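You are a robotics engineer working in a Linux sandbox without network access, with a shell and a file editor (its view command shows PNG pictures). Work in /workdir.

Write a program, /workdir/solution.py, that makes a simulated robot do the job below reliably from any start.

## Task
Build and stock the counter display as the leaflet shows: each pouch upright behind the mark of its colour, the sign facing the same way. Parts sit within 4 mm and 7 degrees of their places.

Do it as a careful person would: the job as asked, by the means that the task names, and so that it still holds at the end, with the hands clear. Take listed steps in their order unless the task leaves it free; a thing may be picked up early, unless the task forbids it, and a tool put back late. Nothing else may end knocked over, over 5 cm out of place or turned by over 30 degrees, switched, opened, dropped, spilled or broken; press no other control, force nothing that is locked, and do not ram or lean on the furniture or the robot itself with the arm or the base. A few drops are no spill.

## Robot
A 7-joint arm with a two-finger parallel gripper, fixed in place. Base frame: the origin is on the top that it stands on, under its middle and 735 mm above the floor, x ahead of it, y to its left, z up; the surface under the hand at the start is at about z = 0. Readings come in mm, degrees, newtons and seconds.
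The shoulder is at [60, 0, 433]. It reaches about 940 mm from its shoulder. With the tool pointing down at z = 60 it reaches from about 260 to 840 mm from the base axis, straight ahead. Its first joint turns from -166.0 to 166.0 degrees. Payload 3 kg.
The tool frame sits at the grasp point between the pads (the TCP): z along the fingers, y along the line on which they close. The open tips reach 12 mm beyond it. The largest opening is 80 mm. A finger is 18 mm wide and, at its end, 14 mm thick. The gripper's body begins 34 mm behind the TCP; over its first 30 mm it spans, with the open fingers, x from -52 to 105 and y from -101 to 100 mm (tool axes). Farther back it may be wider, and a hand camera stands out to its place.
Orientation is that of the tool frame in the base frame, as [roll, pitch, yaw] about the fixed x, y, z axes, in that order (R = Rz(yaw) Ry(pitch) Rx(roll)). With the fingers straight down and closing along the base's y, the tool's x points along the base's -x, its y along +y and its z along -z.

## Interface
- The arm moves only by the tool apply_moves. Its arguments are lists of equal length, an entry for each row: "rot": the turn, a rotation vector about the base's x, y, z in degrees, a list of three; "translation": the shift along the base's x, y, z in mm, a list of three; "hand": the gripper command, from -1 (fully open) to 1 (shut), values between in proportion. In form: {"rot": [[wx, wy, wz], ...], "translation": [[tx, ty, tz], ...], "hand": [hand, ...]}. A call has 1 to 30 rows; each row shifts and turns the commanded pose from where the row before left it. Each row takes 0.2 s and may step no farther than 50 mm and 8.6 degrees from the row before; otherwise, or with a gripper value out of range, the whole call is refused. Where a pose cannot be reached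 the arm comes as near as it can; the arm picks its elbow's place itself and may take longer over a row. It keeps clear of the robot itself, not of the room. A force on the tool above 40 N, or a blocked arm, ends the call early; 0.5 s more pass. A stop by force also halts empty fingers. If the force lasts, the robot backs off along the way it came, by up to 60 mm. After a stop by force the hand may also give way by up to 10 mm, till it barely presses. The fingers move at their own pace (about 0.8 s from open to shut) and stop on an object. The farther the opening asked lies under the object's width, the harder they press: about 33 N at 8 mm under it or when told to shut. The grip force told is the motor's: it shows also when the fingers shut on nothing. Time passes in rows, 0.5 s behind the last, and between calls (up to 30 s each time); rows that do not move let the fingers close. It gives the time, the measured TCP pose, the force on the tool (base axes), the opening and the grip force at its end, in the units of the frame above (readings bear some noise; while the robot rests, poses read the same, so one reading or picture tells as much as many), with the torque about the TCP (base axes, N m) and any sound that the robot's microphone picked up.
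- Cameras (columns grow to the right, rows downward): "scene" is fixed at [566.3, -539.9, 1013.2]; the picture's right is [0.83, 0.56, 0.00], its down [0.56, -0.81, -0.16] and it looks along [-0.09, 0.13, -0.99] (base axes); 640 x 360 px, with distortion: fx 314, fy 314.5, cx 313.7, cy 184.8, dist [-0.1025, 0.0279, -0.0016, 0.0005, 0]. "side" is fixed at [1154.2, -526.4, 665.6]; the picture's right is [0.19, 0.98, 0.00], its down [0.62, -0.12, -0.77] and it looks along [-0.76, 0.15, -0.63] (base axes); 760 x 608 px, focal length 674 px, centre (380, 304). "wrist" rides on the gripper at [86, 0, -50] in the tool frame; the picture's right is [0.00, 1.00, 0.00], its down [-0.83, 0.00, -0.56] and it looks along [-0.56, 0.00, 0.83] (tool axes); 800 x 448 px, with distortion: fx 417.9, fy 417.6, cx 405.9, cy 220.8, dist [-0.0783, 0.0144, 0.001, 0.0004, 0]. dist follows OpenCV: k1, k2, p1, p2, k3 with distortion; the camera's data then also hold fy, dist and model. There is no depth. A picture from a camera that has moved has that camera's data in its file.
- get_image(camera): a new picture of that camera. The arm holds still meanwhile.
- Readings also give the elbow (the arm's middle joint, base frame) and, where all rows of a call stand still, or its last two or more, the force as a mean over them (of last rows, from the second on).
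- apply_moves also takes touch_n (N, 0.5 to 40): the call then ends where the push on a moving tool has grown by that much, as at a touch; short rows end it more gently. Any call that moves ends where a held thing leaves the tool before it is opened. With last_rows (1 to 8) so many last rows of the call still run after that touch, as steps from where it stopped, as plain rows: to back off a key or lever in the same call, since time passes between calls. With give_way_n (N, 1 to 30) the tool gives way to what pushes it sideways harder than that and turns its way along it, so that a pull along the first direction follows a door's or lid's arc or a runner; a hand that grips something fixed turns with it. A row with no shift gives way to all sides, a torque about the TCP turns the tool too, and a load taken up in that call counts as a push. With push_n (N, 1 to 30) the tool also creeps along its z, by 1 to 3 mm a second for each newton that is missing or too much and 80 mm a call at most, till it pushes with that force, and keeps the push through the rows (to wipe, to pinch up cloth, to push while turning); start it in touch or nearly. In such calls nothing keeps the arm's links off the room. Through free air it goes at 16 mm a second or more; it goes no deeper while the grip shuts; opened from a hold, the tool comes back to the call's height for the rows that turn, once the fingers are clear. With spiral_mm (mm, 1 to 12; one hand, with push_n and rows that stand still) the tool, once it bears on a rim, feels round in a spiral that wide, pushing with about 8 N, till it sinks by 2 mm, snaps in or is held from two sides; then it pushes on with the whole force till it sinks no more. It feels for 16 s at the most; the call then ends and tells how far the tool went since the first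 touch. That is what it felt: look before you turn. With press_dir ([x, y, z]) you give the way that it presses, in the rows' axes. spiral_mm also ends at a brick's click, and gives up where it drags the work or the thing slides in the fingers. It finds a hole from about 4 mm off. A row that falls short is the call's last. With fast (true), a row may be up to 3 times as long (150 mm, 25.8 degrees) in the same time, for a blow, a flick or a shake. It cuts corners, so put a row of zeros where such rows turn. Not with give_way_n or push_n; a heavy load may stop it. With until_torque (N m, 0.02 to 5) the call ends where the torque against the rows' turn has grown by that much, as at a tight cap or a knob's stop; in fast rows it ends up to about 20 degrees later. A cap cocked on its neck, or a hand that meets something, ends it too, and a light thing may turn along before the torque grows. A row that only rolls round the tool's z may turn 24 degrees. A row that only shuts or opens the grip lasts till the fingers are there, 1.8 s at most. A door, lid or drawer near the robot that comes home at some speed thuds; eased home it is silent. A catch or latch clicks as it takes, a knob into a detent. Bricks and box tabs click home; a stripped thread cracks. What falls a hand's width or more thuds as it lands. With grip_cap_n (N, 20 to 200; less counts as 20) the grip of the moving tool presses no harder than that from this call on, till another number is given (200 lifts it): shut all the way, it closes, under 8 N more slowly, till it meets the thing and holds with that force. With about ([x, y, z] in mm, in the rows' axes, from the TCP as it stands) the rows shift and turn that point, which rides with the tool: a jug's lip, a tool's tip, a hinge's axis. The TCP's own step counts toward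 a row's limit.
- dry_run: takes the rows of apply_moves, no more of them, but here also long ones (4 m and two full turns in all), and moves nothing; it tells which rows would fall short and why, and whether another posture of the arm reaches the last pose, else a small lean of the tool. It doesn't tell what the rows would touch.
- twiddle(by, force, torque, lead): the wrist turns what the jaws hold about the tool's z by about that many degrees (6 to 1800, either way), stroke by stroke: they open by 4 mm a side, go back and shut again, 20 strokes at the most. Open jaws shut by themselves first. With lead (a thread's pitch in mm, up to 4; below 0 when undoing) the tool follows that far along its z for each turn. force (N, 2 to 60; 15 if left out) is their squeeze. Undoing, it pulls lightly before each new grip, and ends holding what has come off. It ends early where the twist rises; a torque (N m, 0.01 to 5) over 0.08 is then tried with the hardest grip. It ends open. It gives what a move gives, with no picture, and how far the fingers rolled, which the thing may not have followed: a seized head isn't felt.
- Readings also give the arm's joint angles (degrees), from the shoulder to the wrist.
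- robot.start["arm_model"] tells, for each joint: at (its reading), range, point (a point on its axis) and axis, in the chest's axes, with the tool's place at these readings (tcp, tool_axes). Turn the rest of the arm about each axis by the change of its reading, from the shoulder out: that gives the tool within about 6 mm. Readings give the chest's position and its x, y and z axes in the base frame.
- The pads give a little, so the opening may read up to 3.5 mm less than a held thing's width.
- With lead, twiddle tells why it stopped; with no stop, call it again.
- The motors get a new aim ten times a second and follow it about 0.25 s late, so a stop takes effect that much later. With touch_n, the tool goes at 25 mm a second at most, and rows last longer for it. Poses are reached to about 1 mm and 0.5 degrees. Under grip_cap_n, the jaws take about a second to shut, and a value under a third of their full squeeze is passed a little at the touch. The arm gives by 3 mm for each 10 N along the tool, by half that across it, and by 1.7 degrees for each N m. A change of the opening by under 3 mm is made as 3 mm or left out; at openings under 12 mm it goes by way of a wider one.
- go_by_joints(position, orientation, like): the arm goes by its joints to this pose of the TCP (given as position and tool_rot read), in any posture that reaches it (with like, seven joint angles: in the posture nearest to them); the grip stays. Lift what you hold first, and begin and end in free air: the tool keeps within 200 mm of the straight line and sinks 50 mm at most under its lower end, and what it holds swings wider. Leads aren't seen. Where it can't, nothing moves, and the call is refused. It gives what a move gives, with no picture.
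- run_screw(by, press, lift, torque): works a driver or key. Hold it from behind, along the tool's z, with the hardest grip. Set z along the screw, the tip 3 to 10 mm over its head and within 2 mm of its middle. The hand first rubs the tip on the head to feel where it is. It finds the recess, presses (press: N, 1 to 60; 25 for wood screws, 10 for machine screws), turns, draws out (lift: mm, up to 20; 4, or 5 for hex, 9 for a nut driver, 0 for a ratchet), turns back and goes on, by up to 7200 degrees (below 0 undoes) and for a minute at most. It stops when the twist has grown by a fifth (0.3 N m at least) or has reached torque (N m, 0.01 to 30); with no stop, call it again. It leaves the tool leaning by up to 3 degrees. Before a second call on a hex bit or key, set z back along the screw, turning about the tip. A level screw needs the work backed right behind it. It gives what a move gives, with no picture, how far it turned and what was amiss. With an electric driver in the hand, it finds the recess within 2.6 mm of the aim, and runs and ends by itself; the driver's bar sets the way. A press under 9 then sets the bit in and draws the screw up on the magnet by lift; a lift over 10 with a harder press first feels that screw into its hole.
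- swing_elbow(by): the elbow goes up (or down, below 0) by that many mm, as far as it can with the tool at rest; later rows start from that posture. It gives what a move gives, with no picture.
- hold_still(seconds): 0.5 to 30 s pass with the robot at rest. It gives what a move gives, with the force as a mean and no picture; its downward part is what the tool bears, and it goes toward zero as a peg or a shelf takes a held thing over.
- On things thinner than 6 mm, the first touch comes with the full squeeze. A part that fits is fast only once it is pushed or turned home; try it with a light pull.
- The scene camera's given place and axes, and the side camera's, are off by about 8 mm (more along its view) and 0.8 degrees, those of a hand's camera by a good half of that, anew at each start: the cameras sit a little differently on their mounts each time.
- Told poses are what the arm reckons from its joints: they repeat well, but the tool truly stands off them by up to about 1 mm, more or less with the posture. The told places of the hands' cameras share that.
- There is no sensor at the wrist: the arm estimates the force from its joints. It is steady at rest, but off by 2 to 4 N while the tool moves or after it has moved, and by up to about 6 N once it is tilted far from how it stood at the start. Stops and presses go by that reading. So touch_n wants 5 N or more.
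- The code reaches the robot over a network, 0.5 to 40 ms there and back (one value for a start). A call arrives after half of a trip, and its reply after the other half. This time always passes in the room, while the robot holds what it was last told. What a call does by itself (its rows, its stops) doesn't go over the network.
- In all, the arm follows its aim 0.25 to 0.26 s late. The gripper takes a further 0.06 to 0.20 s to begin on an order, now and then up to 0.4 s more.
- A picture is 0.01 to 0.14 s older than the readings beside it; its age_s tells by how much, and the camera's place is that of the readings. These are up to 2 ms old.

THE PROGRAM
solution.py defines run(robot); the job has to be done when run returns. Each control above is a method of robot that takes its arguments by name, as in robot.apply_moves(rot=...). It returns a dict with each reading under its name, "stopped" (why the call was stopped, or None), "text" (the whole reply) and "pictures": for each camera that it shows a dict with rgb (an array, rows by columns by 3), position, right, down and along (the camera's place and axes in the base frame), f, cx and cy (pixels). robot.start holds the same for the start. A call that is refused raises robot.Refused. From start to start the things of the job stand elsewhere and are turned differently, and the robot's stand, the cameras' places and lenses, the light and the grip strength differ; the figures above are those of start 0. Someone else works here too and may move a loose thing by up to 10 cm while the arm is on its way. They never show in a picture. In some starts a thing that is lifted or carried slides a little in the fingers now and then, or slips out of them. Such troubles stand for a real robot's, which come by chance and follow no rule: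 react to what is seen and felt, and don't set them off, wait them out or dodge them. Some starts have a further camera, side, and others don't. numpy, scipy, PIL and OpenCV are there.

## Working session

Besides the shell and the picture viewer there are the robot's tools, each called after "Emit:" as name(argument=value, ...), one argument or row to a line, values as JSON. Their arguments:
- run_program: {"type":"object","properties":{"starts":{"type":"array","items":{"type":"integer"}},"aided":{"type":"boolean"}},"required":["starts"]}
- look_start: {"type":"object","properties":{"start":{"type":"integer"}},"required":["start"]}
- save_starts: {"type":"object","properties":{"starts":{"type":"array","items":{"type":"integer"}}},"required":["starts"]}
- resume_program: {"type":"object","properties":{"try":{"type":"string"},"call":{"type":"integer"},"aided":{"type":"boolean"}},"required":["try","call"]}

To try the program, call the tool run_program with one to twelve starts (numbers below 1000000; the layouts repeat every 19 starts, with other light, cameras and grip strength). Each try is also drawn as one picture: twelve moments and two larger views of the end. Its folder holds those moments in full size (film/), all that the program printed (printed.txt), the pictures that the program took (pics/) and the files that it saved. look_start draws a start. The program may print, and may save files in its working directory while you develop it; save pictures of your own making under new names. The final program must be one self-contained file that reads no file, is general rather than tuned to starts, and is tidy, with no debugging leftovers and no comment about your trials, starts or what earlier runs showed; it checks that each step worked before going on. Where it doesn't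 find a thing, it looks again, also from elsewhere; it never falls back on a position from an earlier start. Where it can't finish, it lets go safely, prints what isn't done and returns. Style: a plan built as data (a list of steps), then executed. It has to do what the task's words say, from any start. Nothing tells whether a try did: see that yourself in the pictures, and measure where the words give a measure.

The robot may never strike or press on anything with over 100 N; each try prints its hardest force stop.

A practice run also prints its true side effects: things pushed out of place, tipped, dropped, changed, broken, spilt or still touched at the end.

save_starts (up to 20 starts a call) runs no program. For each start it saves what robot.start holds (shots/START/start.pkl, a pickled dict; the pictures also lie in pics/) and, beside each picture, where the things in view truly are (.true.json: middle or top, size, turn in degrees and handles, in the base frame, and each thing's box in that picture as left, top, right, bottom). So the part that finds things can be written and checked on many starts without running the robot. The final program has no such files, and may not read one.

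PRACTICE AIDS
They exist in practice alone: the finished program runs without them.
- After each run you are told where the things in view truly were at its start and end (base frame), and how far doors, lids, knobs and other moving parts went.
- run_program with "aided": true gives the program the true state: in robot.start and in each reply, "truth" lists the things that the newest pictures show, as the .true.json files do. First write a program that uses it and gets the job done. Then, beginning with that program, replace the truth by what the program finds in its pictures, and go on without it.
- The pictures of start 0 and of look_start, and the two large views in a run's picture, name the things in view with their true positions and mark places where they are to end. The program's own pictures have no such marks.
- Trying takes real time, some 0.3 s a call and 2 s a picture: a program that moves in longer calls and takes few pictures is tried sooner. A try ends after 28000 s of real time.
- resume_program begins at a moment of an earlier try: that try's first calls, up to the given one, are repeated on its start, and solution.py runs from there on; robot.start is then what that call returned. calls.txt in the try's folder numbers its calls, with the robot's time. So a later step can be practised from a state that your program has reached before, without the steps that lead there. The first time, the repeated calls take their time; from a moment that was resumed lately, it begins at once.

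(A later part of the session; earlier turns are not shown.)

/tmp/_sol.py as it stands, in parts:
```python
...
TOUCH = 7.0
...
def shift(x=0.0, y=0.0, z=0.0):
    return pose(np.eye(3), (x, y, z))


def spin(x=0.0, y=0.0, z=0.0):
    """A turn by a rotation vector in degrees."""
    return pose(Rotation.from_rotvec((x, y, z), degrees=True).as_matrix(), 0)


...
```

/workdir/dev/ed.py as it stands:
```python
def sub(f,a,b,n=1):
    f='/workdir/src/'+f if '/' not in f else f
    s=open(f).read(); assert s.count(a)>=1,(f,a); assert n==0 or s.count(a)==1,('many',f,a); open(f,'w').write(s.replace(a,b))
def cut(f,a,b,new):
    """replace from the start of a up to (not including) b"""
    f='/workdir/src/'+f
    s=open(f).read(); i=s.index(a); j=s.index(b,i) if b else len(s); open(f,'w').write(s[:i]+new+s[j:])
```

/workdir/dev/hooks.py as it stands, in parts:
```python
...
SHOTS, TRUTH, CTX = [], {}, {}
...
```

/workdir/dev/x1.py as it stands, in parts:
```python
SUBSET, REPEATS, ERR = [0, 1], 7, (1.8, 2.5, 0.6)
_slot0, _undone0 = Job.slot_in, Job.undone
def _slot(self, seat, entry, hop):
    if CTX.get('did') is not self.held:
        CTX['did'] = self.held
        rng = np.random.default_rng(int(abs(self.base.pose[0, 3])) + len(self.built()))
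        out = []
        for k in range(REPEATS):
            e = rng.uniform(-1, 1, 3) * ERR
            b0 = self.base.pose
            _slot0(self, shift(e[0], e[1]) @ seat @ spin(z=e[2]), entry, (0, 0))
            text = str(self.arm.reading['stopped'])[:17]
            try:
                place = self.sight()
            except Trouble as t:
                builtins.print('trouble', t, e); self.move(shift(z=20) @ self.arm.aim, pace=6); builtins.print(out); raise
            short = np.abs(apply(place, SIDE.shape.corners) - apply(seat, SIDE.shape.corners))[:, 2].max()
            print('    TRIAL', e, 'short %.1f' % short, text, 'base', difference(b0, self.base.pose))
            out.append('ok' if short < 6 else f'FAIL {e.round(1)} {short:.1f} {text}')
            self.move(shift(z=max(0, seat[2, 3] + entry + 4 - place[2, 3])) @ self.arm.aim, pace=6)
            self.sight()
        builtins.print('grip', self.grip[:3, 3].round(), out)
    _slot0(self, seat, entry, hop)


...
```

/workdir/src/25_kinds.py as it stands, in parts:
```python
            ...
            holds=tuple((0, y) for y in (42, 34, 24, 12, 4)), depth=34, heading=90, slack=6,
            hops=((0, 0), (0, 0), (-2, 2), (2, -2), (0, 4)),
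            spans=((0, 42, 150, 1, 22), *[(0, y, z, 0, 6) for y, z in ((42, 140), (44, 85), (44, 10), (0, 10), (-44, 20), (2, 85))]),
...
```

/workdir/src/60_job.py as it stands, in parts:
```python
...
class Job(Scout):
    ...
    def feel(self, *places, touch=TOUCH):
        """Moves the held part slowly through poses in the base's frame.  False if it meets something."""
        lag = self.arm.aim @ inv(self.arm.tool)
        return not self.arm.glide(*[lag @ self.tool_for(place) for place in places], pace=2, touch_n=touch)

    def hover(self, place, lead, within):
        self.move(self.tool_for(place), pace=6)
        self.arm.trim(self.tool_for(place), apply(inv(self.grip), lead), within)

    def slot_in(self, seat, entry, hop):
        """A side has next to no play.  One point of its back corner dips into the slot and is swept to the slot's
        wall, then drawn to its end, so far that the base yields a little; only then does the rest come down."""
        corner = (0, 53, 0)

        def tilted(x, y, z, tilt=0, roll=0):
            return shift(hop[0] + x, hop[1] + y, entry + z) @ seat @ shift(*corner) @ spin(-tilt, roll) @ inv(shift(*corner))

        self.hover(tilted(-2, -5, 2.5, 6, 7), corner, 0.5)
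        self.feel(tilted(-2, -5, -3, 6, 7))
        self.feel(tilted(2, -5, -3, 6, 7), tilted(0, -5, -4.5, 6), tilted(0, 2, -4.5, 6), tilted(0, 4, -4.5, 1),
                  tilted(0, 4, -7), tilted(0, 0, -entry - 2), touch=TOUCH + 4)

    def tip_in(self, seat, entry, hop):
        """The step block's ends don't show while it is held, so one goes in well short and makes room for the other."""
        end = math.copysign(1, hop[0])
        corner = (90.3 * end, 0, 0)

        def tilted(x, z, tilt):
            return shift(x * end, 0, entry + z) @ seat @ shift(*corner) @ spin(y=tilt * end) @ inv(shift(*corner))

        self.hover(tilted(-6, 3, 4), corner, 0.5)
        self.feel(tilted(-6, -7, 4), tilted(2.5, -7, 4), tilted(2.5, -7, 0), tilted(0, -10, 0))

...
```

Emit:
run_program(
  starts=[18,6],
  aided=true,
)

```text
start 18: the program ran to its end; ended at 1671 s after 638 calls; force stops 0; side effects: none; picture: runs/022_start18/film.png
truly, at the start (base frame, mm): display base middle [379.0, -338.0, 12.0], turned 74.0 degrees; display side middle [45.0, -264.0, 90.0], turned 4.0 degrees; display side middle [134.0, -258.0, 90.0], turned 4.0 degrees; blue step block middle [717.0, -494.0, 37.0], turned 6.0 degrees; pink rail middle [110.0, -473.0, 24.0], turned 4.0 degrees; pink rail middle [107.0, -433.0, 24.0], turned 4.0 degrees; pink rail middle [104.0, -393.0, 24.0], turned 4.0 degrees; yellow sign board middle [101.0, -353.0, 40.0], turned 4.0 degrees; chilli pouch middle [631.0, -439.0, 52.0], turned 6.0 degrees; lime pouch middle [711.0, -431.0, 52.0], turned 6.0 degrees; cheese pouch middle [790.0, -423.0, 52.0], turned 6.0 degrees; cheese pouch middle [623.0, -359.0, 52.0], turned 6.0 degrees; chilli pouch middle [703.0, -351.0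, 52.0], turned 6.0 degrees; lime pouch middle [783.0, -344.0, 52.0], turned 6.0 degrees; counter display leaflet middle [510.0, -56.0, 133.0], turned -4.0 degrees; display parts tray middle [101.0, -348.0, 13.0], turned 4.0 degrees
truly, at the end (base frame, mm): display base middle [364.0, -334.0, 12.0], turned 65.0 degrees; display side middle [325.0, -420.0, 94.0], turned 65.0 degrees; display side middle [225.0, -181.0, 13.0], turned -167.0 degrees; blue step block middle [717.0, -494.0, 37.0], turned 6.0 degrees; pink rail middle [110.0, -473.0, 24.0], turned 4.0 degrees; pink rail middle [107.0, -433.0, 24.0], turned 4.0 degrees; pink rail middle [104.0, -393.0, 24.0], turned 4.0 degrees; yellow sign board middle [101.0, -353.0, 40.0], turned 4.0 degrees; chilli pouch middle [631.0, -439.0, 52.0], turned 6.0 degrees; lime pouch middle [711.0, -431.0, 52.0], turned 6.0 degrees; cheese pouch middle [790.0, -423.0, 52.0], turned 6.0 degrees; cheese pouch middle [623.0, -359.0, 52.0], turned 6.0 degrees; chilli pouch middle [703.0, -351.0, 52.0], turned 6.0 degrees; lime pouch middle [783.0, -344.0, 52.0], turned 6.0 degrees; display parts tray middle [101.0, -348.0, 13.0], turned 4.0 degrees
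Setback: a swing was stopped: the held thing left the tool; the commanded pose is now the measured one
    moved v32 call 112 display side [225.0, -181.0, 13.0] yaw -166.0 tilt 90 from [134.0, -258.0, 90.0] yaw 4.0
    moved v50 call 178 display base [376.0, -338.0, 12.0] yaw 72.0 tilt 0 from [379.0, -338.0, 12.0] yaw 74.0
grip [ -1.  12. 110.] ['FAIL [1.1 2.2 0.5] 14.2 stopped in row 22', 'ok', 'FAIL [-0.2  2.4 -0.5] 15.7 stopped in row 22', 'ok', 'ok', 'ok', 'ok']
Setback: no side can be taken
Setback: no side can be taken
Setback: no side can be taken
Setback: no side can be taken
Setback: no side can be taken
Setback: no side can be taken
Setback: no side can be taken
Not done: right side
   base [ 365.3 -334.2] 64.5 marks ('green', 'yellow', 'red')
END calls 638 pics 185 time 1671.2 cpu 785

start 6: the program ran to its end; ended at 1028 s after 686 calls; force stops 0; side effects: none; picture: runs/022_start6/film.png
truly, at the start (base frame, mm): display base middle [349.0, -387.0, 12.0], turned 74.0 degrees; display side middle [-16.0, -275.0, 90.0], turned 11.0 degrees; display side middle [73.0, -259.0, 90.0], turned 11.0 degrees; blue step block middle [597.0, -469.0, 37.0], turned -10.0 degrees; pink rail middle [73.0, -475.0, 24.0], turned 11.0 degrees; pink rail middle [65.0, -436.0, 24.0], turned 11.0 degrees; pink rail middle [58.0, -397.0, 24.0], turned 11.0 degrees; yellow sign board middle [51.0, -357.0, 40.0], turned 11.0 degrees; chilli pouch middle [529.0, -393.0, 52.0], turned -10.0 degrees; lime pouch middle [608.0, -407.0, 52.0], turned -10.0 degrees; cheese pouch middle [686.0, -420.0, 52.0], turned -10.0 degrees; cheese pouch middle [542.0, -314.0, 52.0], turned -10.0 degrees; chilli pouch middle [621.0, -328.0, 52.0], turned -10.0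 degrees; lime pouch middle [700.0, -341.0, 52.0], turned -10.0 degrees; counter display leaflet middle [456.0, -42.0, 133.0], turned -7.0 degrees; pouch tray middle [615.0, -362.0, 13.0], turned -10.0 degrees
truly, at the end (base frame, mm): display base middle [330.0, -378.0, 12.0], turned 75.0 degrees; display side middle [306.0, -470.0, 94.0], turned 75.0 degrees; display side middle [355.0, -286.0, 94.0], turned 75.0 degrees; blue step block middle [597.0, -469.0, 37.0], turned -10.0 degrees; pink rail middle [73.0, -475.0, 24.0], turned 11.0 degrees; pink rail middle [65.0, -436.0, 24.0], turned 11.0 degrees; pink rail middle [58.0, -397.0, 24.0], turned 11.0 degrees; yellow sign board middle [51.0, -357.0, 40.0], turned 11.0 degrees; chilli pouch middle [529.0, -393.0, 52.0], turned -10.0 degrees; lime pouch middle [608.0, -407.0, 52.0], turned -10.0 degrees; cheese pouch middle [686.0, -420.0, 52.0], turned -10.0 degrees; cheese pouch middle [542.0, -314.0, 52.0], turned -10.0 degrees; chilli pouch middle [621.0, -328.0, 52.0], turned -10.0 degrees; lime pouch middle [700.0, -341.0, 52.0], turned -10.0 degrees; counter display leaflet middle [456.0, -42.0, 133.0], turned -7.0 degrees; pouch tray middle [615.0, -362.0, 13.0], turned -10.0 degrees
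    moved v32 call 116 display base [345.0, -385.0, 12.0] yaw 72.0 tilt 0 from [349.0, -387.0, 12.0] yaw 74.0
    moved v40 call 158 display base [342.0, -384.0, 12.0] yaw 70.0 tilt 0 from [345.0, -385.0, 12.0] yaw 72.0
grip [-1.  4. 95.] ['ok', 'FAIL [0.6 1.2 0.3] 14.9 stopped in row 21', 'FAIL [-0.4 -2.5  0.3] 15.0 stopped in row 21', 'ok', 'FAIL [-1.2 -1.3 -0.2] 15.5 stopped in row 21', 'ok', 'FAIL [-1.3 -0.2  0.2] 14.4 stopped in row 22']
grip [-1.  4. 96.] ['FAIL [ 0.4 -0.1 -0.4] 16.8 stopped in row 21', 'FAIL [-1.4 -0.1  0.4] 15.2 stopped in row 22', 'FAIL [ 0.5 -2.4 -0.3] 15.1 stopped in row 22', 'ok', 'FAIL [-0.9  1.   0.3] 22.4 stopped in row 14', 'FAIL [0.3 1.6 0.6] 23.5 stopped in row 16', 'FAIL [-1.1 -0.4 -0.1] 14.9 stopped in row 21']
Setback: the right side will not go in
Setback: the right side will not go in
Setback: the right side will not go in
Setback: the right side will not go in
The display is done.
   base [ 330.  -378.4] 74.4 marks ('green', 'yellow', 'red')
END calls 686 pics 135 time 1028.3 cpu 128
```

```bash
cd /workdir; grep -n -E "TRIAL|apply_moves|seat |Setback|grasp" runs/022_start6/log.txt | cut -c1-175 | head -70
```

```text
45:    grasp [ 0.   4.  95.5] z [ 0.    0.37 -0.93] x [0.   0.93 0.37] lean 0 cost 2.4 at [ -13.51 -274.42    6.07] seat [-95.2   0.   10. ] width 5.5 cpu 1.8
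51:[95] t=211.7 seat left side
61:    TRIAL [ 1.43 -0.27  0.04] short 1.3 None base [ 0.49  1.01 -0.13 -0.05 -0.09 -0.7 ]
65:  [113] apply_moves t=237.6 p=[315.6, -464.2, 123.6] F=[1.9, -0.7, -1.8] o=5.6 j=[-55, 33, -3, 123, -25, 35, -19] stop=stopped in row 3: the force on the tool changed by as
66:  [114] apply_moves t=242.2 p=[310.2, -473.7, 119.3] F=[2.8, -0.1, 0.0] o=5.6 j=[-60, 36, 0, 116, -18, 44, -28] stop=stopped in row 21: the force on the tool changed by as 
71:    TRIAL [0.6  1.17 0.27] short 14.9 stopped in row 21 base [-0.44  3.78  0.39  0.06  0.14 -1.91]
75:  [124] apply_moves t=254.1 p=[308.2, -474.7, 119.5] F=[3.2, 0.9, 0.0] o=5.6 j=[-59, 36, 0, 116, -18, 44, -26] stop=stopped in row 21: the force on the tool changed by as m
81:    TRIAL [-0.36 -2.47  0.29] short 15.0 stopped in row 21 base [ 0.06 -0.51 -0.06 -0.08 -0.04  0.01]
85:  [135] apply_moves t=263.0 p=[311.6, -462.2, 122.9] F=[1.3, -0.2, -0.4] o=5.6 j=[-56, 32, -4, 124, -23, 32, -18] stop=stopped in row 3: the force on the tool changed by as
86:  [136] apply_moves t=269.1 p=[309.3, -472.4, 105.9] F=[0.1, -0.1, -0.9] o=5.6 j=[-59, 38, -1, 116, -18, 43, -25] stop=stopped in row 27: the force on the tool changed by a
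90:    TRIAL [ 1.46 -2.41 -0.17] short 1.3 stopped in row 27 base [-0.28  1.48  0.37  0.29  0.07 -0.55]
94:  [144] apply_moves t=276.2 p=[308.4, -463.2, 122.7] F=[3.0, 1.3, -0.9] o=5.6 j=[-56, 32, -4, 124, -22, 32, -18] stop=stopped in row 3: the force on the tool changed by as 
95:  [145] apply_moves t=280.9 p=[301.9, -472.9, 119.5] F=[2.1, -0.5, -0.4] o=5.6 j=[-60, 35, 0, 118, -17, 42, -26] stop=stopped in row 21: the force on the tool changed by as
101:    TRIAL [-1.2  -1.28 -0.19] short 15.5 stopped in row 21 base [ 0.33 -0.   -0.49 -0.06 -0.23  0.08]
105:  [155] apply_moves t=289.1 p=[308.3, -461.6, 122.8] F=[0.9, -0.6, -1.6] o=5.6 j=[-56, 31, -4, 126, -22, 29, -18] stop=stopped in row 3: the force on the tool changed by a
110:    TRIAL [ 1.3  -0.66 -0.2 ] short 1.2 None base [-0.27  1.3   0.93  0.3   0.29 -0.63]
114:  [167] apply_moves t=308.4 p=[302.8, -473.2, 118.9] F=[2.8, -0.8, -0.6] o=5.6 j=[-61, 34, 0, 119, -16, 40, -27] stop=stopped in row 22: the force on the tool changed by a
118:    TRIAL [-1.32 -0.17  0.17] short 14.4 stopped in row 22 base [ 0.21 -0.34 -0.41  0.07 -0.25  0.13]
122:  [175] apply_moves t=318.6 p=[303.0, -471.6, 118.6] F=[1.7, -0.1, -1.1] o=5.6 j=[-61, 34, 0, 120, -16, 38, -28] stop=stopped in row 21: the force on the tool changed by a
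126:  [181] apply_moves t=327.8 p=[301.8, -471.2, 118.6] F=[2.1, -0.4, 0.3] o=5.6 j=[-61, 34, 0, 120, -16, 39, -28] stop=stopped in row 22: the force on the tool changed by as
130:  [188] apply_moves t=333.9 p=[300.3, -462.6, 122.2] F=[1.6, 0.5, -1.0] o=5.6 j=[-56, 31, -5, 127, -21, 27, -19] stop=stopped in row 3: the force on the tool changed by as
131:  [189] apply_moves t=338.6 p=[295.1, -470.9, 118.1] F=[1.4, -0.3, -1.8] o=5.6 j=[-61, 34, 0, 121, -16, 38, -27] stop=stopped in row 21: the force on the tool changed by a
146:    grasp [ 0.   4.  95.5] z [ 0.    0.37 -0.93] x [0.   0.93 0.37] lean 0 cost 3.1 at [  75.43 -258.86    6.12] seat [95.2  0.  10. ] width 5.5 cpu 0.3
152:[232] t=395.0 seat right side
159:  [241] apply_moves t=407.1 p=[371.5, -281.3, 123.5] F=[2.9, 0.2, -0.6] o=5.6 j=[-38, 23, -2, 141, -21, 32, 3] stop=stopped in row 3: the force on the tool changed by as m
160:  [242] apply_moves t=411.8 p=[366.4, -290.4, 119.6] F=[2.0, -0.4, -1.1] o=5.6 j=[-45, 25, 2, 137, -14, 38, -9] stop=stopped in row 21: the force on the tool changed by as
165:    TRIAL [ 0.36 -0.14 -0.43] short 16.8 stopped in row 21 base [ 0.49  1.67 -0.15 -0.12 -0.    0.66]
169:  [252] apply_moves t=423.7 p=[362.2, -290.9, 120.1] F=[1.1, -1.7, 0.2] o=5.6 j=[-45, 25, 3, 137, -14, 38, -11] stop=stopped in row 22: the force on the tool changed by as
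173:    TRIAL [-1.38 -0.08  0.39] short 15.2 stopped in row 22 base [ 0.31 -0.16 -0.75  0.02  0.26 -0.07]
177:  [261] apply_moves t=431.0 p=[368.9, -279.8, 123.2] F=[1.3, 0.6, 0.4] o=5.6 j=[-38, 23, -2, 142, -22, 29, 2] stop=stopped in row 3: the force on the tool changed by as mu
178:  [262] apply_moves t=436.0 p=[366.6, -290.7, 119.2] F=[1.6, -0.6, -0.9] o=5.6 j=[-45, 25, 3, 137, -14, 37, -10] stop=stopped in row 22: the force on the tool changed by a
182:    TRIAL [ 0.48 -2.38 -0.29] short 15.1 stopped in row 22 base [-0.15 -0.01  0.05 -0.01  0.07  0.  ]
189:    TRIAL [1.09 0.42 0.47] short 0.5 None base [ 0.35  1.84  0.18 -0.04  0.01  0.81]
193:  [281] apply_moves t=456.0 p=[363.2, -279.9, 123.9] F=[0.7, 0.2, -2.1] o=5.6 j=[-39, 22, -2, 143, -23, 29, 1] stop=stopped in row 3: the force on the tool changed by as m
194:  [282] apply_moves t=459.4 p=[359.4, -288.7, 122.9] F=[1.3, 0.7, -1.0] o=5.6 j=[-46, 23, 2, 141, -14, 31, -11] stop=stopped in row 14: the force on the tool changed by as
198:    TRIAL [-0.94  1.01  0.25] short 22.4 stopped in row 14 base [ 0.37 -0.01 -0.32  0.14 -0.11  0.09]
204:  [293] apply_moves t=468.1 p=[363.5, -277.8, 122.7] F=[1.8, -0.4, -0.2] o=5.6 j=[-38, 22, -3, 144, -24, 26, 2] stop=stopped in row 3: the force on the tool changed by as 
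205:  [294] apply_moves t=471.9 p=[357.2, -286.9, 123.2] F=[0.4, -1.7, -1.6] o=5.6 j=[-47, 22, 3, 143, -15, 27, -12] stop=stopped in row 16: the force on the tool changed by a
209:    TRIAL [0.29 1.65 0.57] short 23.5 stopped in row 16 base [-0.11 -0.11  0.22  0.   -0.13  0.04]
215:  [305] apply_moves t=484.4 p=[359.3, -290.0, 118.9] F=[1.2, 0.6, 1.0] o=5.6 j=[-47, 24, 3, 141, -14, 30, -11] stop=stopped in row 21: the force on the tool changed by as 
219:    TRIAL [-1.06 -0.37 -0.14] short 14.9 stopped in row 21 base [ 0.04  0.03 -0.17 -0.09  0.05  0.04]
223:  [314] apply_moves t=495.1 p=[359.8, -288.5, 118.2] F=[2.7, -0.7, 3.3] o=5.6 j=[-47, 24, 3, 142, -15, 29, -11] stop=stopped in row 19: the force on the tool changed by as
228:  [323] apply_moves t=502.3 p=[361.8, -277.6, 121.7] F=[0.6, 1.4, -1.2] o=5.6 j=[-38, 22, -4, 146, -26, 22, 2] stop=stopped in row 3: the force on the tool changed by as m
229:  [324] apply_moves t=507.2 p=[357.6, -287.1, 118.2] F=[2.3, -0.3, 0.5] o=5.6 j=[-47, 23, 3, 142, -16, 30, -10] stop=stopped in row 22: the force on the tool changed by as
233:  [332] apply_moves t=514.0 p=[356.3, -277.8, 122.8] F=[0.7, -0.4, -1.9] o=5.6 j=[-39, 21, -4, 147, -27, 21, 3] stop=stopped in row 3: the force on the tool changed by as 
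234:  [333] apply_moves t=518.9 p=[351.2, -287.5, 118.4] F=[0.8, -0.3, 1.9] o=5.6 j=[-47, 23, 3, 142, -17, 31, -11] stop=stopped in row 22: the force on the tool changed by as
238:  [340] apply_moves t=528.4 p=[354.4, -285.0, 118.1] F=[1.1, -0.4, -0.7] o=5.6 j=[-48, 23, 4, 142, -17, 29, -11] stop=stopped in row 20: the force on the tool changed by a
242:  [350] apply_moves t=541.1 p=[355.1, -286.7, 114.0] F=[0.7, 0.6, -1.9] o=5.6 j=[-48, 24, 4, 141, -17, 31, -10] stop=stopped in row 25: the force on the tool changed by as
248:Setback: the right side will not go in
263:[363] t=560.1 seat right side
270:  [372] apply_moves t=575.6 p=[354.0, -285.9, 117.9] F=[1.3, -0.2, -0.3] o=5.6 j=[-50, 23, 5, 144, -18, 24, -10] stop=stopped in row 24: the force on the tool changed by a
274:  [381] apply_moves t=587.6 p=[354.4, -287.3, 117.8] F=[0.8, -0.8, -1.0] o=5.6 j=[-51, 23, 6, 144, -19, 24, -10] stop=stopped in row 24: the force on the tool changed by a
278:  [388] apply_moves t=598.0 p=[351.1, -287.9, 117.8] F=[1.6, -0.1, -1.0] o=5.6 j=[-52, 23, 6, 145, -20, 24, -9] stop=stopped in row 24: the force on the tool changed by as
282:  [397] apply_moves t=609.9 p=[357.4, -284.6, 117.8] F=[0.9, 0.1, -0.9] o=5.6 j=[-52, 23, 7, 144, -21, 25, -8] stop=stopped in row 24: the force on the tool changed by as 
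286:  [404] apply_moves t=620.6 p=[350.6, -284.8, 117.8] F=[1.2, 1.2, -0.7] o=5.6 j=[-54, 22, 8, 145, -22, 24, -8] stop=stopped in row 24: the force on the tool changed by as 
290:Setback: the right side will not go in
308:  [425] apply_moves t=655.5 p=[-186.5, -504.4, 93.7] F=[1.3, -0.4, -1.7] o=5.6 j=[-113, 41, -3, 112, 5, 38, 0] stop=stopped in row 13: the force on the tool changed by as 
312:    grasp [  0.  42. 146.] z [-0. -0. -1.] x [ 0.  1. -0.] lean 0 cost 0.3 at [-186.89 -508.57    0.  ] seat [95.2  0.  10. ] width 5.5 cpu 0.4
319:[457] t=699.3 seat right side
326:  [466] apply_moves t=711.9 p=[317.8, -257.3, 169.6] F=[0.7, 1.1, -0.7] o=5.9 j=[-24, 9, -26, 165, -28, -2, -4] stop=stopped in row 3: the force on the tool changed by as 
327:  [467] apply_moves t=713.8 p=[317.8, -259.4, 169.9] F=[0.7, 0.6, 0.1] o=5.9 j=[-34, 8, -16, 165, -25, -1, -7] stop=stopped in row 7: the force on the tool changed by as m
331:  [476] apply_moves t=720.6 p=[317.7, -257.8, 169.2] F=[1.5, 1.0, 0.2] o=5.9 j=[-26, 9, -24, 165, -29, -2, -2] stop=stopped in row 3: the force on the tool changed by as m
332:  [477] apply_moves t=723.4 p=[316.0, -266.9, 170.3] F=[0.5, 0.8, -1.5] o=5.9 j=[-59, 8, 9, 164, -16, 1, -17] stop=stopped in row 11: the force on the tool changed by as m
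336:  [486] apply_moves t=730.3 p=[315.0, -259.1, 169.6] F=[-0.7, 1.8, 0.4] o=5.9 j=[-28, 9, -23, 164, -34, -2, 1] stop=stopped in row 3: the force on the tool changed by as m
337:  [487] apply_moves t=731.7 p=[316.7, -256.7, 169.3] F=[-0.5, 1.8, 2.2] o=5.9 j=[-28, 9, -24, 165, -35, -2, 2] stop=stopped in row 5: the force on the tool changed by as m
341:  [494] apply_moves t=737.1 p=[319.8, -257.1, 170.1] F=[1.0, 1.5, 1.2] o=5.9 j=[-32, 8, -19, 164, -33, -1, 1] stop=stopped in row 4: the force on the tool changed by as mu
342:  [495] apply_moves t=738.9 p=[320.7, -254.9, 170.0] F=[-0.8, 1.4, 1.1] o=5.9 j=[-29, 9, -22, 164, -35, -1, 2] stop=stopped in row 6: the force on the tool changed by as m
346:  [501] apply_moves t=743.7 p=[314.3, -256.5, 169.3] F=[0.5, 1.1, -1.6] o=5.9 j=[-25, 9, -27, 165, -39, -3, 5] stop=stopped in row 3: the force on the tool changed by as m
347:  [502] apply_moves t=746.3 p=[312.5, -264.1, 170.2] F=[-0.7, 1.6, -1.6] o=5.9 j=[-59, 8, 7, 165, -21, 1, -14] stop=stopped in row 11: the force on the tool changed by as 
351:Setback: the right side will not go in
```

```bash
cd /workdir; python3 dev/shots.py 022/6 | sed -n 25,50p
```

```text
Traceback (most recent call last):
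  File "/workdir/dev/shots.py", line 28, in <module>
    S=shots(sys.argv[1]); cols=int(sys.argv[2]); sc=float(sys.argv[3]); ims=[]
                                   ~~~~~~~~^^^
IndexError: list index out of range
```

```bash
cd /workdir; sed -n 51,135p runs/022_start6/log.txt | grep -v apply_moves | cut -c1-150; cat dev/shots.py
```

```text
[95] t=211.7 seat left side
    held display side v28 off [-1.89  1.38 -0.18] tilt 0 o=5.6
    fit measure_grip ['side'] v[28] d=[-0.57  0.81 -0.13  0.13 -0.02  0.14] s=0.95 n=96 ends=0.00
    fit fit ['base'] v[28] d=[-0.26 -1.61 -0.72  0.06  0.07  0.05] s=0.99 n=314 ends=0.99
    held display side v29 off [-1.76  1.7  -0.21] tilt 0 o=5.6
    fit measure_grip ['side'] v[29] d=[-0.76  0.55 -0.16  0.16 -0.03  0.12] s=0.84 n=96 ends=0.00
    fit fit ['base'] v[29] d=[ 0.64 -0.34 -0.39 -0.13  0.09  0.01] s=0.99 n=369 ends=0.95
    held display side v30 off [-0.31  1.78 -0.66] tilt 0 o=5.6
    fit measure_grip ['side'] v[30] d=[-0.82  0.72 -0.19  0.07 -0.32  0.1 ] s=0.82 n=88 ends=0.00
    fit fit ['base'] v[30] d=[ 0.49  1.05 -0.53 -0.18 -0.   -0.7 ] s=0.99 n=319 ends=0.93
    TRIAL [ 1.43 -0.27  0.04] short 1.3 None base [ 0.49  1.01 -0.13 -0.05 -0.09 -0.7 ]
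    held display side v31 off [-1.46  1.8  -0.49] tilt 0 o=5.6
    fit measure_grip ['side'] v[31] d=[-0.38  0.73 -0.1   0.29  0.28  0.19] s=0.80 n=96 ends=0.67
    fit fit ['base'] v[31] d=[ 0.16 -0.43 -0.37 -0.09  0.03  0.34] s=0.98 n=353 ends=0.98
    held display side v32 off [-1.21  1.34 -0.05] tilt 1 o=5.6
EVENT     moved v32 call 116 display base [345.0, -385.0, 12.0] yaw 72.0 tilt 0 from [349.0, -387.0, 12.0] yaw 74.0
    fit measure_grip ['side'] v[32] d=[-0.7   0.5  -0.15 -0.04  0.62  0.03] s=0.88 n=94 ends=0.00
    fit fit ['base'] v[32] d=[-0.4   3.78  0.01 -0.04  0.17 -1.91] s=0.97 n=352 ends=0.98
    TRIAL [0.6  1.17 0.27] short 14.9 stopped in row 21 base [-0.44  3.78  0.39  0.06  0.14 -1.91]
    held display side v33 off [-0.43  1.92 -0.34] tilt 1 o=5.6
    fit measure_grip ['side'] v[33] d=[-0.56  0.9  -0.13 -0.14  0.52  0.03] s=0.91 n=96 ends=0.00
    fit fit ['base'] v[33] d=[ 0.44  1.14 -0.13  0.    0.15 -0.41] s=0.98 n=365 ends=0.98
    held display side v34 off [-1.14  1.69 -0.11] tilt 0 o=5.6
    fit measure_grip ['side'] v[34] d=[-0.1   0.77 -0.01 -0.13  0.78  0.02] s=0.74 n=95 ends=0.50
    fit measure_grip ['side'] v[34] d=[-0.61  0.93 -0.99  0.1   1.92  0.17] s=0.86 n=90 ends=0.00
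    fit measure_grip ['side'] v[34] d=[-0.69  0.92 -0.97  0.11  2.11  0.17] s=0.91 n=92 ends=0.00
    fit fit ['base'] v[34] d=[ 0.08 -0.49 -0.19 -0.08  0.1   0.01] s=0.93 n=355 ends=0.92
    TRIAL [-0.36 -2.47  0.29] short 15.0 stopped in row 21 base [ 0.06 -0.51 -0.06 -0.08 -0.04  0.01]
    held display side v35 off [-1.12  1.58 -0.71] tilt 0 o=5.6
    fit measure_grip ['side'] v[35] d=[ 0.01 -0.16  0.   -0.06  0.29 -0.03] s=0.97 n=94 ends=0.00
    fit fit ['base'] v[35] d=[-0.07  0.08 -0.26 -0.13  0.07  0.02] s=0.95 n=354 ends=0.93
    held display side v36 off [-1.31  1.93 -1.09] tilt 0 o=5.6
    fit measure_grip ['side'] v[36] d=[ 0.35 -0.2   0.07  0.03  0.2  -0.01] s=0.96 n=84 ends=0.00
    fit fit ['base'] v[36] d=[-0.25  1.45  0.1   0.16  0.13 -0.55] s=0.99 n=330 ends=0.96
    TRIAL [ 1.46 -2.41 -0.17] short 1.3 stopped in row 27 base [-0.28  1.48  0.37  0.29  0.07 -0.55]
    held display side v37 off [-1.41  1.48 -0.76] tilt 0 o=5.6
    fit measure_grip ['side'] v[37] d=[ 0.16 -0.48  0.03  0.02  0.2  -0.04] s=0.88 n=94 ends=0.00
    fit fit ['base'] v[37] d=[-0.06 -0.48 -0.15 -0.07  0.12  0.13] s=0.99 n=370 ends=0.98
    held display side v38 off [-1.32  2.61 -0.89] tilt 0 o=5.6
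    fit measure_grip ['side'] v[38] d=[-0.28 -0.05 -0.06 -0.4   0.21 -0.15] s=0.60 n=90 ends=0.00
    fit measure_grip ['side'] v[38] d=[ 0.69 -0.25  0.84  0.    2.47 -0.04] s=0.92 n=90 ends=0.00
    fit measure_grip ['side'] v[38] d=[ 0.58 -0.24  1.09  0.01  2.43 -0.04] s=0.92 n=86 ends=0.67
    fit fit ['base'] v[38] d=[ 0.31  0.02 -0.63 -0.13 -0.11  0.08] s=0.96 n=299 ends=0.89
    TRIAL [-1.2  -1.28 -0.19] short 15.5 stopped in row 21 base [ 0.33 -0.   -0.49 -0.06 -0.23  0.08]
    held display side v39 off [-0.8   1.19  0.05] tilt 1 o=5.6
    fit measure_grip ['side'] v[39] d=[-0.5   0.06 -0.1   0.01 -0.1   0.01] s=0.96 n=92 ends=0.33
    fit fit ['base'] v[39] d=[-0.08 -0.05 -0.32 -0.08 -0.06 -0.03] s=0.97 n=305 ends=0.91
    held display side v40 off [-1.07  1.58  0.07] tilt 0 o=5.6
EVENT     moved v40 call 158 display base [342.0, -384.0, 12.0] yaw 70.0 tilt 0 from [345.0, -385.0, 12.0] yaw 72.0
    fit measure_grip ['side'] v[40] d=[-0.53 -0.13 -0.09  0.06  0.09  0.01] s=0.88 n=82 ends=0.00
    fit fit ['base'] v[40] d=[-0.22  1.26  0.61  0.22  0.23 -0.63] s=0.97 n=321 ends=0.87
    TRIAL [ 1.3  -0.66 -0.2 ] short 1.2 None base [-0.27  1.3   0.93  0.3   0.29 -0.63]
    held display side v41 off [-1.05  2.08  0.18] tilt 0 o=5.6
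    fit measure_grip ['side'] v[41] d=[-0.3  -0.12  0.03  0.24  0.23  0.07] s=0.93 n=92 ends=0.67
    fit fit ['base'] v[41] d=[ 0.39 -0.71  0.2  -0.01  0.22  0.25] s=0.96 n=344 ends=0.98
    held display side v42 off [-1.3   1.73  0.47] tilt 0 o=5.6
    fit measure_grip ['side'] v[42] d=[-0.37  0.09 -0.06 -0.14  0.81 -0.03] s=0.89 n=88 ends=0.00
    fit fit ['base'] v[42] d=[ 0.2  -0.35 -0.21  0.06 -0.04  0.13] s=0.98 n=302 ends=0.96
    TRIAL [-1.32 -0.17  0.17] short 14.4 stopped in row 22 base [ 0.21 -0.34 -0.41  0.07 -0.25  0.13]
    held display side v43 off [-1.68  1.45  0.73] tilt 0 o=5.6
    fit measure_grip ['side'] v[43] d=[-0.26 -0.08 -0.04 -0.08  0.86 -0.03] s=0.91 n=90 ends=0.00
    fit fit ['base'] v[43] d=[-0.24  0.08 -0.11 -0.02 -0.05  0.05] s=0.99 n=316 ends=0.98
    held display side v44 off [-0.62  1.21  0.65] tilt 0 o=5.6
    fit measure_grip ['side'] v[44] d=[-0.51 -0.01 -0.09  0.01  0.71  0.01] s=0.83 n=88 ends=0.00
    fit fit ['base'] v[44] d=[ 0.25 -0.09 -0.19 -0.05 -0.09 -0.02] s=0.94 n=304 ends=0.80
    held display side v45 off [-1.27  1.02  0.83] tilt 0 o=5.6
    fit measure_grip ['side'] v[45] d=[-0.48  0.04 -0.08 -0.2   1.01 -0.05] s=0.93 n=88 ends=0.00
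    fit fit ['base'] v[45] d=[-0.6   2.7  -0.51 -0.03 -0.12 -1.36] s=0.95 n=312 ends=0.86
    held display side v46 off [-1.88  1.91  1.23] tilt 0 o=5.6
    fit measure_grip ['side'] v[46] d=[-0.53  0.01 -0.09 -0.25  0.27 -0.07] s=0.68 n=88 ends=0.00
    fit measure_grip ['side'] v[46] d=[-0.15 -0.04 -0.18  0.02  2.12 -0.  ] s=0.92 n=86 ends=0.00
    fit measure_grip ['side'] v[46] d=[-0.13 -0.04 -0.15  0.02  2.16 -0.  ] s=0.94 n=88 ends=0.00
"""python3 dev/shots.py RUN cols scale overlay(0/1) n n n ... -> /tmp/v.png"""
import sys; sys.path.insert(0,'/workdir/dev')
from lib import *
BYNAME={k.name:k for k in [*KINDS.values(),LEAFLET]}
def shots(run):
    r,_,st=str(run).partition('/'); d=glob.glob(f'/workdir/runs/{int(r):03d}_start{st or "*"}')[0]
    S=pickle.load(open(d+'/shots.pkl','rb'))
    ref=next(s for s in S if s['cam']=='wrist' and np.abs(s['mount']-np.eye(4)).max()>0)
    base=[t for t in things_of(ref) if t.kind is BASE][0]
    tint=counter_tint([view_of(s,ref['mount']) for s in S[2:8] if s['cam']=='wrist'],base)
    for s in S: s['tint']=tint
    return S
def view_of(s,mount=None):
    p=dict(s['pic']); p['rgb']=np.ascontiguousarray(cv2.imdecode(p['rgb'],1)[...,::-1]); v=View(p)
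    v.tool,v.opening,v.counter_tint=s['tool'],s['opening'],s.get('tint')
    if s['cam']=='wrist': v.eye=v.told@(s['mount'] if mount is None else mount)
    return v
def things_of(s):
    return [Thing(BYNAME[n],p,(c,)*3 if isinstance(c,str) else c,st and [x for x in PLAN if x.name==st][0]) for n,p,c,st in s['things']]
def held_of(s):
    return s['held'] and Thing(BYNAME[s['held'][0]],s['tool']@inv(s['held'][1]),s['held'][2])
def tile(ims,cols):
    h=max(i.shape[0] for i in ims); w=max(i.shape[1] for i in ims)
    ims=[np.pad(i,((0,h-i.shape[0]),(0,w-i.shape[1]),(0,0))) for i in ims]
    while len(ims)%cols: ims.append(ims[0]*0)
    return np.vstack([np.hstack(ims[i:i+cols]) for i in range(0,len(ims),cols)])
if __name__=='__main__':
    S=shots(sys.argv[1]); cols=int(sys.argv[2]); sc=float(sys.argv[3]); ims=[]
    if len(sys.argv)==5:
        for i,s in enumerate(S): print(i,s['call'],s['cam'],s['stack'],s['held'] and s['held'][0])
        sys.exit()
    for n in map(int,sys.argv[5:]):
        s=S[n]; v=view_of(s); im=cv2.resize(np.ascontiguousarray(v.rgb[...,::-1]),None,fx=sc,fy=sc,interpolation=cv2.INTER_CUBIC if sc>1 else cv2.INTER_AREA)
        if sys.argv[4]=='1':
            T=things_of(s)+([held_of(s)] if s['held'] else [])
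            for t in T: im=draw(v,[(t.shape,t.pose)],im,sc,[o for o in T if o is not t])
        cv2.putText(im,str(n),(4,18),0,.6,(255,255,255),2); ims.append(im)
    cv2.imwrite('/tmp/v.png',tile(ims,cols))
```

```bash
cd /workdir; python3 - <<'E'
import sys; sys.path.insert(0,'/workdir/dev')
from ed import *
cut('60_job.py','    def slot_in(','    def tip_in(','''    def slot_in(self, seat, entry, hop):
        """A side has next to no play.  Its back corner feels for the slot and is drawn to the slot's end, so far
        that the base yields a little; only then does the rest come down."""
        corner = (0, 53, 0)

        def tilted(x, y, z, tilt=0):
            return shift(hop[0] + x, hop[1] + y, entry + z) @ seat @ shift(*corner) @ spin(x=-tilt) @ inv(shift(*corner))

        for x in (0, 0.5, -0.5, 0, 1, -1):
            self.hover(tilted(x, -5, 2, 6), corner, 0.25)
            CTX['pecks'] = CTX.get('pecks', 0) + 1
            if self.feel(tilted(x, -5, -6, 6)) or self.feel(tilted(x, -5, -6, 6)):
                self.feel(tilted(x, 2, -6, 6), tilted(x, 3.5, -5, 1), tilted(x, 3.5, -7), tilted(x, 0, -entry - 2),
                          touch=TOUCH + 2)
                return

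''')
sub('25_kinds.py',"hops=((0, 0), (0, 0), (-2, 2), (2, -2), (0, 4)),","hops=((0, 0), (0, 0), (-1.2, 2), (1.2, -2), (0, 4)),")
sub('/workdir/dev/x1.py',"(1.8, 2.5, 0.6)","(1.0, 2.0, 0.5)")
sub('/workdir/dev/x1.py',"out.append('ok' if short < 6 else f'FAIL {e.round(1)} {short:.1f} {text}')","n = CTX.pop('pecks'); out.append(f'ok{n}' if short < 6 else f'FAIL{n} {e.round(1)} {short:.1f} {text}')")
sub('/workdir/dev/x1.py',"            b0 = self.base.pose\n","            b0 = self.base.pose; CTX['pecks'] = 0\n")
E
dev/build.sh x1
```

```text
2171 solution.py
```

Emit:
run_program(
  starts=[6,2],
  aided=true,
)

```text
start 6: the program ran to its end; ended at 680 s after 536 calls; force stops 0; side effects: none; picture: runs/023_start6/film.png
truly, at the start (base frame, mm): display base middle [349.0, -387.0, 12.0], turned 74.0 degrees; display side middle [-16.0, -275.0, 90.0], turned 11.0 degrees; display side middle [73.0, -259.0, 90.0], turned 11.0 degrees; blue step block middle [597.0, -469.0, 37.0], turned -10.0 degrees; pink rail middle [73.0, -475.0, 24.0], turned 11.0 degrees; pink rail middle [65.0, -436.0, 24.0], turned 11.0 degrees; pink rail middle [58.0, -397.0, 24.0], turned 11.0 degrees; yellow sign board middle [51.0, -357.0, 40.0], turned 11.0 degrees; chilli pouch middle [529.0, -393.0, 52.0], turned -10.0 degrees; lime pouch middle [608.0, -407.0, 52.0], turned -10.0 degrees; cheese pouch middle [686.0, -420.0, 52.0], turned -10.0 degrees; cheese pouch middle [542.0, -314.0, 52.0], turned -10.0 degrees; chilli pouch middle [621.0, -328.0, 52.0], turned -10.0 degrees; lime pouch middle [700.0, -341.0, 52.0], turned -10.0 degrees; counter display leaflet middle [456.0, -42.0, 133.0], turned -7.0 degrees; pouch tray middle [615.0, -362.0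, 13.0], turned -10.0 degrees
truly, at the end (base frame, mm): display base middle [333.0, -381.0, 12.0], turned 76.0 degrees; display side middle [311.0, -474.0, 94.0], turned 76.0 degrees; display side middle [356.0, -289.0, 94.0], turned 76.0 degrees; blue step block middle [597.0, -469.0, 37.0], turned -10.0 degrees; pink rail middle [73.0, -475.0, 24.0], turned 11.0 degrees; pink rail middle [65.0, -436.0, 24.0], turned 11.0 degrees; pink rail middle [58.0, -397.0, 24.0], turned 11.0 degrees; yellow sign board middle [51.0, -357.0, 40.0], turned 11.0 degrees; chilli pouch middle [529.0, -393.0, 52.0], turned -10.0 degrees; lime pouch middle [608.0, -407.0, 52.0], turned -10.0 degrees; cheese pouch middle [686.0, -420.0, 52.0], turned -10.0 degrees; cheese pouch middle [542.0, -314.0, 52.0], turned -10.0 degrees; chilli pouch middle [621.0, -328.0, 52.0], turned -10.0 degrees; lime pouch middle [700.0, -341.0, 52.0], turned -10.0 degrees; counter display leaflet middle [456.0, -42.0, 133.0], turned -7.0 degrees; pouch tray middle [615.0, -362.0, 13.0], turned -10.0 degrees
    moved v26 call 154 display base [344.0, -386.0, 12.0] yaw 72.0 tilt 0 from [349.0, -387.0, 12.0] yaw 74.0
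grip [-0.  4. 96.] ['FAIL3 [ 0.8 -0.2  0. ] 20.4 stopped in row 6:', 'ok1', 'FAIL5 [-0.2 -2.   0.2] 15.2 stopped in row 11', 'FAIL2 [ 0.8 -1.9 -0.1] 15.5 stopped in row 10', 'FAIL1 [-0.7 -1.  -0.2] 22.7 stopped in row 6:', 'ok1', 'FAIL1 [-0.7 -0.1  0.1] 21.0 stopped in row 7:']
    moved v47 call 283 display base [340.0, -385.0, 12.0] yaw 73.0 tilt 0 from [344.0, -386.0, 12.0] yaw 72.0
grip [-1.  3. 99.] ['ok1', 'ok1', 'ok1', 'FAIL1 [ 0.8 -0.6  0. ] 17.1 stopped in row 10', 'FAIL6 [-0.4  0.  -0.1] 12.5 stopped in row 13', 'FAIL1 [ 0.4  1.9 -0.3] 11.3 stopped in row 14', 'FAIL1 [-0.9 -1.  -0.1] 12.5 stopped in row 12']
Setback: the side has turned in the hand
Setback: the right side will not go in
The display is done.
   base [ 333.5 -381.5] 75.9 marks ('green', 'yellow', 'red')
END calls 536 pics 87 time 679.9 cpu 74

start 2: the program ran to its end; ended at 1128 s after 689 calls; force stops 0; side effects: none; picture: runs/023_start2/film.png
truly, at the start (base frame, mm): display base middle [418.0, -267.0, 12.0], turned 77.0 degrees; display side middle [63.0, -213.0, 90.0], turned 1.0 degrees; display side middle [153.0, -212.0, 90.0], turned 1.0 degrees; blue step block middle [675.0, -425.0, 37.0], turned -6.0 degrees; pink rail middle [115.0, -426.0, 24.0], turned 1.0 degrees; pink rail middle [115.0, -386.0, 24.0], turned 1.0 degrees; pink rail middle [115.0, -346.0, 24.0], turned 1.0 degrees; yellow sign board middle [114.0, -306.0, 40.0], turned 1.0 degrees; chilli pouch middle [602.0, -354.0, 52.0], turned -6.0 degrees; lime pouch middle [682.0, -363.0, 52.0], turned -6.0 degrees; cheese pouch middle [761.0, -371.0, 52.0], turned -6.0 degrees; cheese pouch middle [611.0, -275.0, 52.0], turned -6.0 degrees; chilli pouch middle [690.0, -283.0,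 52.0], turned -6.0 degrees; lime pouch middle [770.0, -292.0, 52.0], turned -6.0 degrees; counter display leaflet middle [445.0, 7.0, 133.0], turned -6.0 degrees
truly, at the end (base frame, mm): display base middle [406.0, -265.0, 12.0], turned 80.0 degrees; display side middle [423.0, -171.0, 94.0], turned 79.0 degrees; display side middle [390.0, -358.0, 94.0], turned 80.0 degrees; blue step block middle [675.0, -425.0, 37.0], turned -6.0 degrees; pink rail middle [115.0, -426.0, 24.0], turned 1.0 degrees; pink rail middle [115.0, -386.0, 24.0], turned 1.0 degrees; pink rail middle [115.0, -346.0, 24.0], turned 1.0 degrees; yellow sign board middle [114.0, -306.0, 40.0], turned 1.0 degrees; chilli pouch middle [602.0, -354.0, 52.0], turned -6.0 degrees; lime pouch middle [682.0, -363.0, 52.0], turned -6.0 degrees; cheese pouch middle [761.0, -371.0, 52.0], turned -6.0 degrees; cheese pouch middle [611.0, -275.0, 52.0], turned -6.0 degrees; chilli pouch middle [690.0, -283.0, 52.0], turned -6.0 degrees; lime pouch middle [770.0, -292.0, 52.0], turned -6.0 degrees; counter display leaflet middle [445.0, 7.0, 133.0], turned -6.0 degrees; pouch tray middle [687.0, -318.0, 13.0], turned -6.0 degrees
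    held display side v27 off [ 0.14  5.57 -9.6 ] tilt 1 o=5.5
Setback: the side is not in the hand as it was
    held display side v28 off [ 0.35  5.83 -9.36] tilt 19 o=5.5
grip [  0. -16. 111.] ['ok2', 'ok2', 'ok1', 'FAIL3 [-0.4 -1.5 -0.5] 18.4 stopped in row 8:', 'FAIL6 [-0.8  0.5 -0.1] 6.4 stopped in row 3:', 'ok1', 'ok1']
Setback: the right side is not to be seen in its place
Setback: the side is not where it was
grip [  0.  43. 146.] ['ok1', 'ok2', 'ok1', 'ok1', 'FAIL1 [-0.9 -1.5 -0.4] 17.1 stopped in row 8:', 'FAIL1 [ 0.2 -1.5 -0.2] 14.1 stopped in row 11', 'ok1']
The display is done.
   base [ 405.3 -265.4] 79.5 marks ('green', 'yellow', 'red')
END calls 689 pics 138 time 1128.0 cpu 270
```

```bash
cd /workdir; a=$(grep -n "seat left" runs/023_start6/log.txt | head -1 | cut -d: -f1); sed -n "$a,+95p" runs/023_start6/log.txt | grep -E "TRIAL|apply_moves|held" | sed 's/ j=.*stop=stopped in/ /; s/: the force on.*//' | cut -c1-150; sed -n 195,215p runs/023_start6/calls.txt | cut -c1-200
```

```text
    held display side v20 off [-1.19  1.74 -0.88] tilt 0 o=5.6
    held display side v21 off [-0.41  1.38  0.33] tilt 0 o=5.6
  [88] apply_moves t=166.7 p=[314.7, -474.9, 123.7] F=[0.4, -1.0, -1.0] o=5.6  row 4
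  [89] apply_moves t=167.9 p=[314.7, -474.3, 123.0] F=[1.6, -0.9, -1.9] o=5.6  row 3
  [95] apply_moves t=173.1 p=[314.5, -474.3, 122.7] F=[1.2, -0.6, -2.2] o=5.6  row 5
  [96] apply_moves t=174.5 p=[314.4, -474.8, 122.2] F=[2.1, -0.6, -0.8] o=5.6  row 3
  [103] apply_moves t=181.2 p=[312.5, -475.6, 122.0] F=[1.4, 1.6, -1.0] o=5.6  row 6
    held display side v22 off [-0.88  3.06  0.31] tilt 3 o=5.6
    TRIAL [ 0.79 -0.22  0.03] short 20.4 stopped in row 6: base [ 0.27  0.26  0.12  0.04 -0.2   0.07]
    held display side v23 off [-0.93  0.81  0.27] tilt 3 o=5.6
  [115] apply_moves t=193.4 p=[317.2, -476.5, 105.6] F=[1.0, 0.7, -1.5] o=5.6  row 16
    held display side v24 off [-0.84  1.06 -0.12] tilt 0 o=5.6
    TRIAL [0.33 0.93 0.22] short 0.4 stopped in row 16 base [-0.54  1.46  0.15  0.03  0.1  -0.81]
    held display side v25 off [-0.81  1.86  0.41] tilt 0 o=5.6
  [126] apply_moves t=202.4 p=[313.0, -475.2, 123.9] F=[1.9, 0.1, -0.3] o=5.6  row 5
  [127] apply_moves t=203.6 p=[312.4, -475.1, 123.6] F=[1.1, -0.2, -0.8] o=5.6  row 3
  [133] apply_moves t=208.9 p=[313.5, -475.1, 123.2] F=[1.1, -0.6, -0.9] o=5.6  row 5
  [134] apply_moves t=210.3 p=[313.7, -475.3, 122.9] F=[0.3, -0.8, -1.0] o=5.6  row 3
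  [140] apply_moves t=215.2 p=[312.3, -476.7, 122.7] F=[0.5, -0.5, -0.2] o=5.6  row 4
  [141] apply_moves t=216.8 p=[313.1, -475.7, 121.8] F=[1.2, -0.8, 0.2] o=5.6  row 3
  [147] apply_moves t=222.3 p=[313.3, -475.3, 121.3] F=[1.9, 0.2, -1.6] o=5.6  row 5
  [148] apply_moves t=223.6 p=[313.2, -476.2, 121.3] F=[0.7, 0.0, -1.4] o=5.6  row 2
  [152] apply_moves t=229.0 p=[311.5, -474.2, 120.1] F=[0.1, 1.6, 1.5] o=5.6  row 11
    held display side v26 off [-0.34  1.75 -0.04] tilt 1 o=5.6
    TRIAL [-0.2  -1.98  0.24] short 15.2 stopped in row 11 base [-0.38  2.57 -0.2   0.08 -0.13 -1.48]
    held display side v27 off [-0.9   1.31  1.28] tilt 2 o=5.6
  [163] apply_moves t=237.8 p=[309.0, -473.5, 123.4] F=[1.2, 0.0, -0.6] o=5.6  row 4
  [164] apply_moves t=239.2 p=[308.9, -473.5, 123.0] F=[1.8, 1.1, -0.3] o=5.6  row 3
  [170] apply_moves t=244.6 p=[308.7, -473.4, 122.9] F=[2.0, 0.8, -0.4] o=5.6  row 5
  [172] apply_moves t=248.2 p=[306.8, -473.9, 120.1] F=[1.6, -0.6, -0.7] o=5.6  row 10
    held display side v28 off [-0.41  1.46  0.86] tilt 1 o=5.6
    TRIAL [ 0.81 -1.92 -0.14] short 15.5 stopped in row 10 base [ 0.02  0.11  0.47  0.06 -0.1  -0.02]
    held display side v29 off [-0.98  0.83  1.2 ] tilt 1 o=5.6
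  [183] apply_moves t=257.0 p=[308.1, -474.9, 122.8] F=[1.1, 0.6, -1.4] o=5.6  row 4
  [185] apply_moves t=259.5 p=[304.8, -474.8, 123.1] F=[2.0, 0.0, -0.4] o=5.6  row 6
    held display side v30 off [-0.41  2.04  2.03] tilt 5 o=5.6
    TRIAL [-0.67 -1.02 -0.16] short 22.7 stopped in row 6: base [ 0.27  0.04  0.1  -0.07 -0.13  0.07]
    held display side v31 off [-0.74  1.51  2.12] tilt 5 o=5.6
  [197] apply_moves t=271.8 p=[311.9, -474.7, 105.1] F=[-0.3, -0.8, -0.7] o=5.6  row 17
    held display side v32 off [-1.17  1.68  1.24] tilt 0 o=5.6
    TRIAL [ 0.72 -0.53 -0.17] short 1.4 stopped in row 17 base [-0.37  0.15 -0.48 -0.09  0.09 -0.37]
    held display side v33 off [-0.53  1.31  1.56] tilt 0 o=5.6
  [208] apply_moves t=281.3 p=[306.3, -474.9, 122.7] F=[0.7, 0.1, -2.0] o=5.6  row 5
  [210] apply_moves t=284.1 p=[300.9, -474.2, 122.3] F=[0.3, 0.2, -0.6] o=5.6  row 7
    held display side v34 off [-0.82  0.96  1.81] tilt 5 o=5.6
    TRIAL [-0.74 -0.13  0.14] short 21.0 stopped in row 7: base [ 0.36 -0.    0.24  0.05 -0.12  0.07]
    held display side v35 off [-1.1   0.78  1.93] tilt 5 o=5.6
    held display side v36 off [-1.04  0.62  1.43] tilt 0 o=5.6
195 266.3 s apply_moves
196 267.6 s apply_moves
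197 271.8 s apply_moves
198 272.9 s hold_still
199 272.9 s get_image
200 274.4 s apply_moves
201 275.4 s hold_still
202 275.4 s get_image
203 276.8 s apply_moves
204 277.5 s apply_moves
205 278.2 s apply_moves
206 278.9 s apply_moves
207 279.6 s apply_moves
208 281.3 s apply_moves
209 282.2 s apply_moves
210 284.1 s apply_moves
211 285.1 s hold_still
212 285.1 s get_image
213 286.1 s apply_moves
214 287.1 s hold_still
215 287.1 s get_image
```

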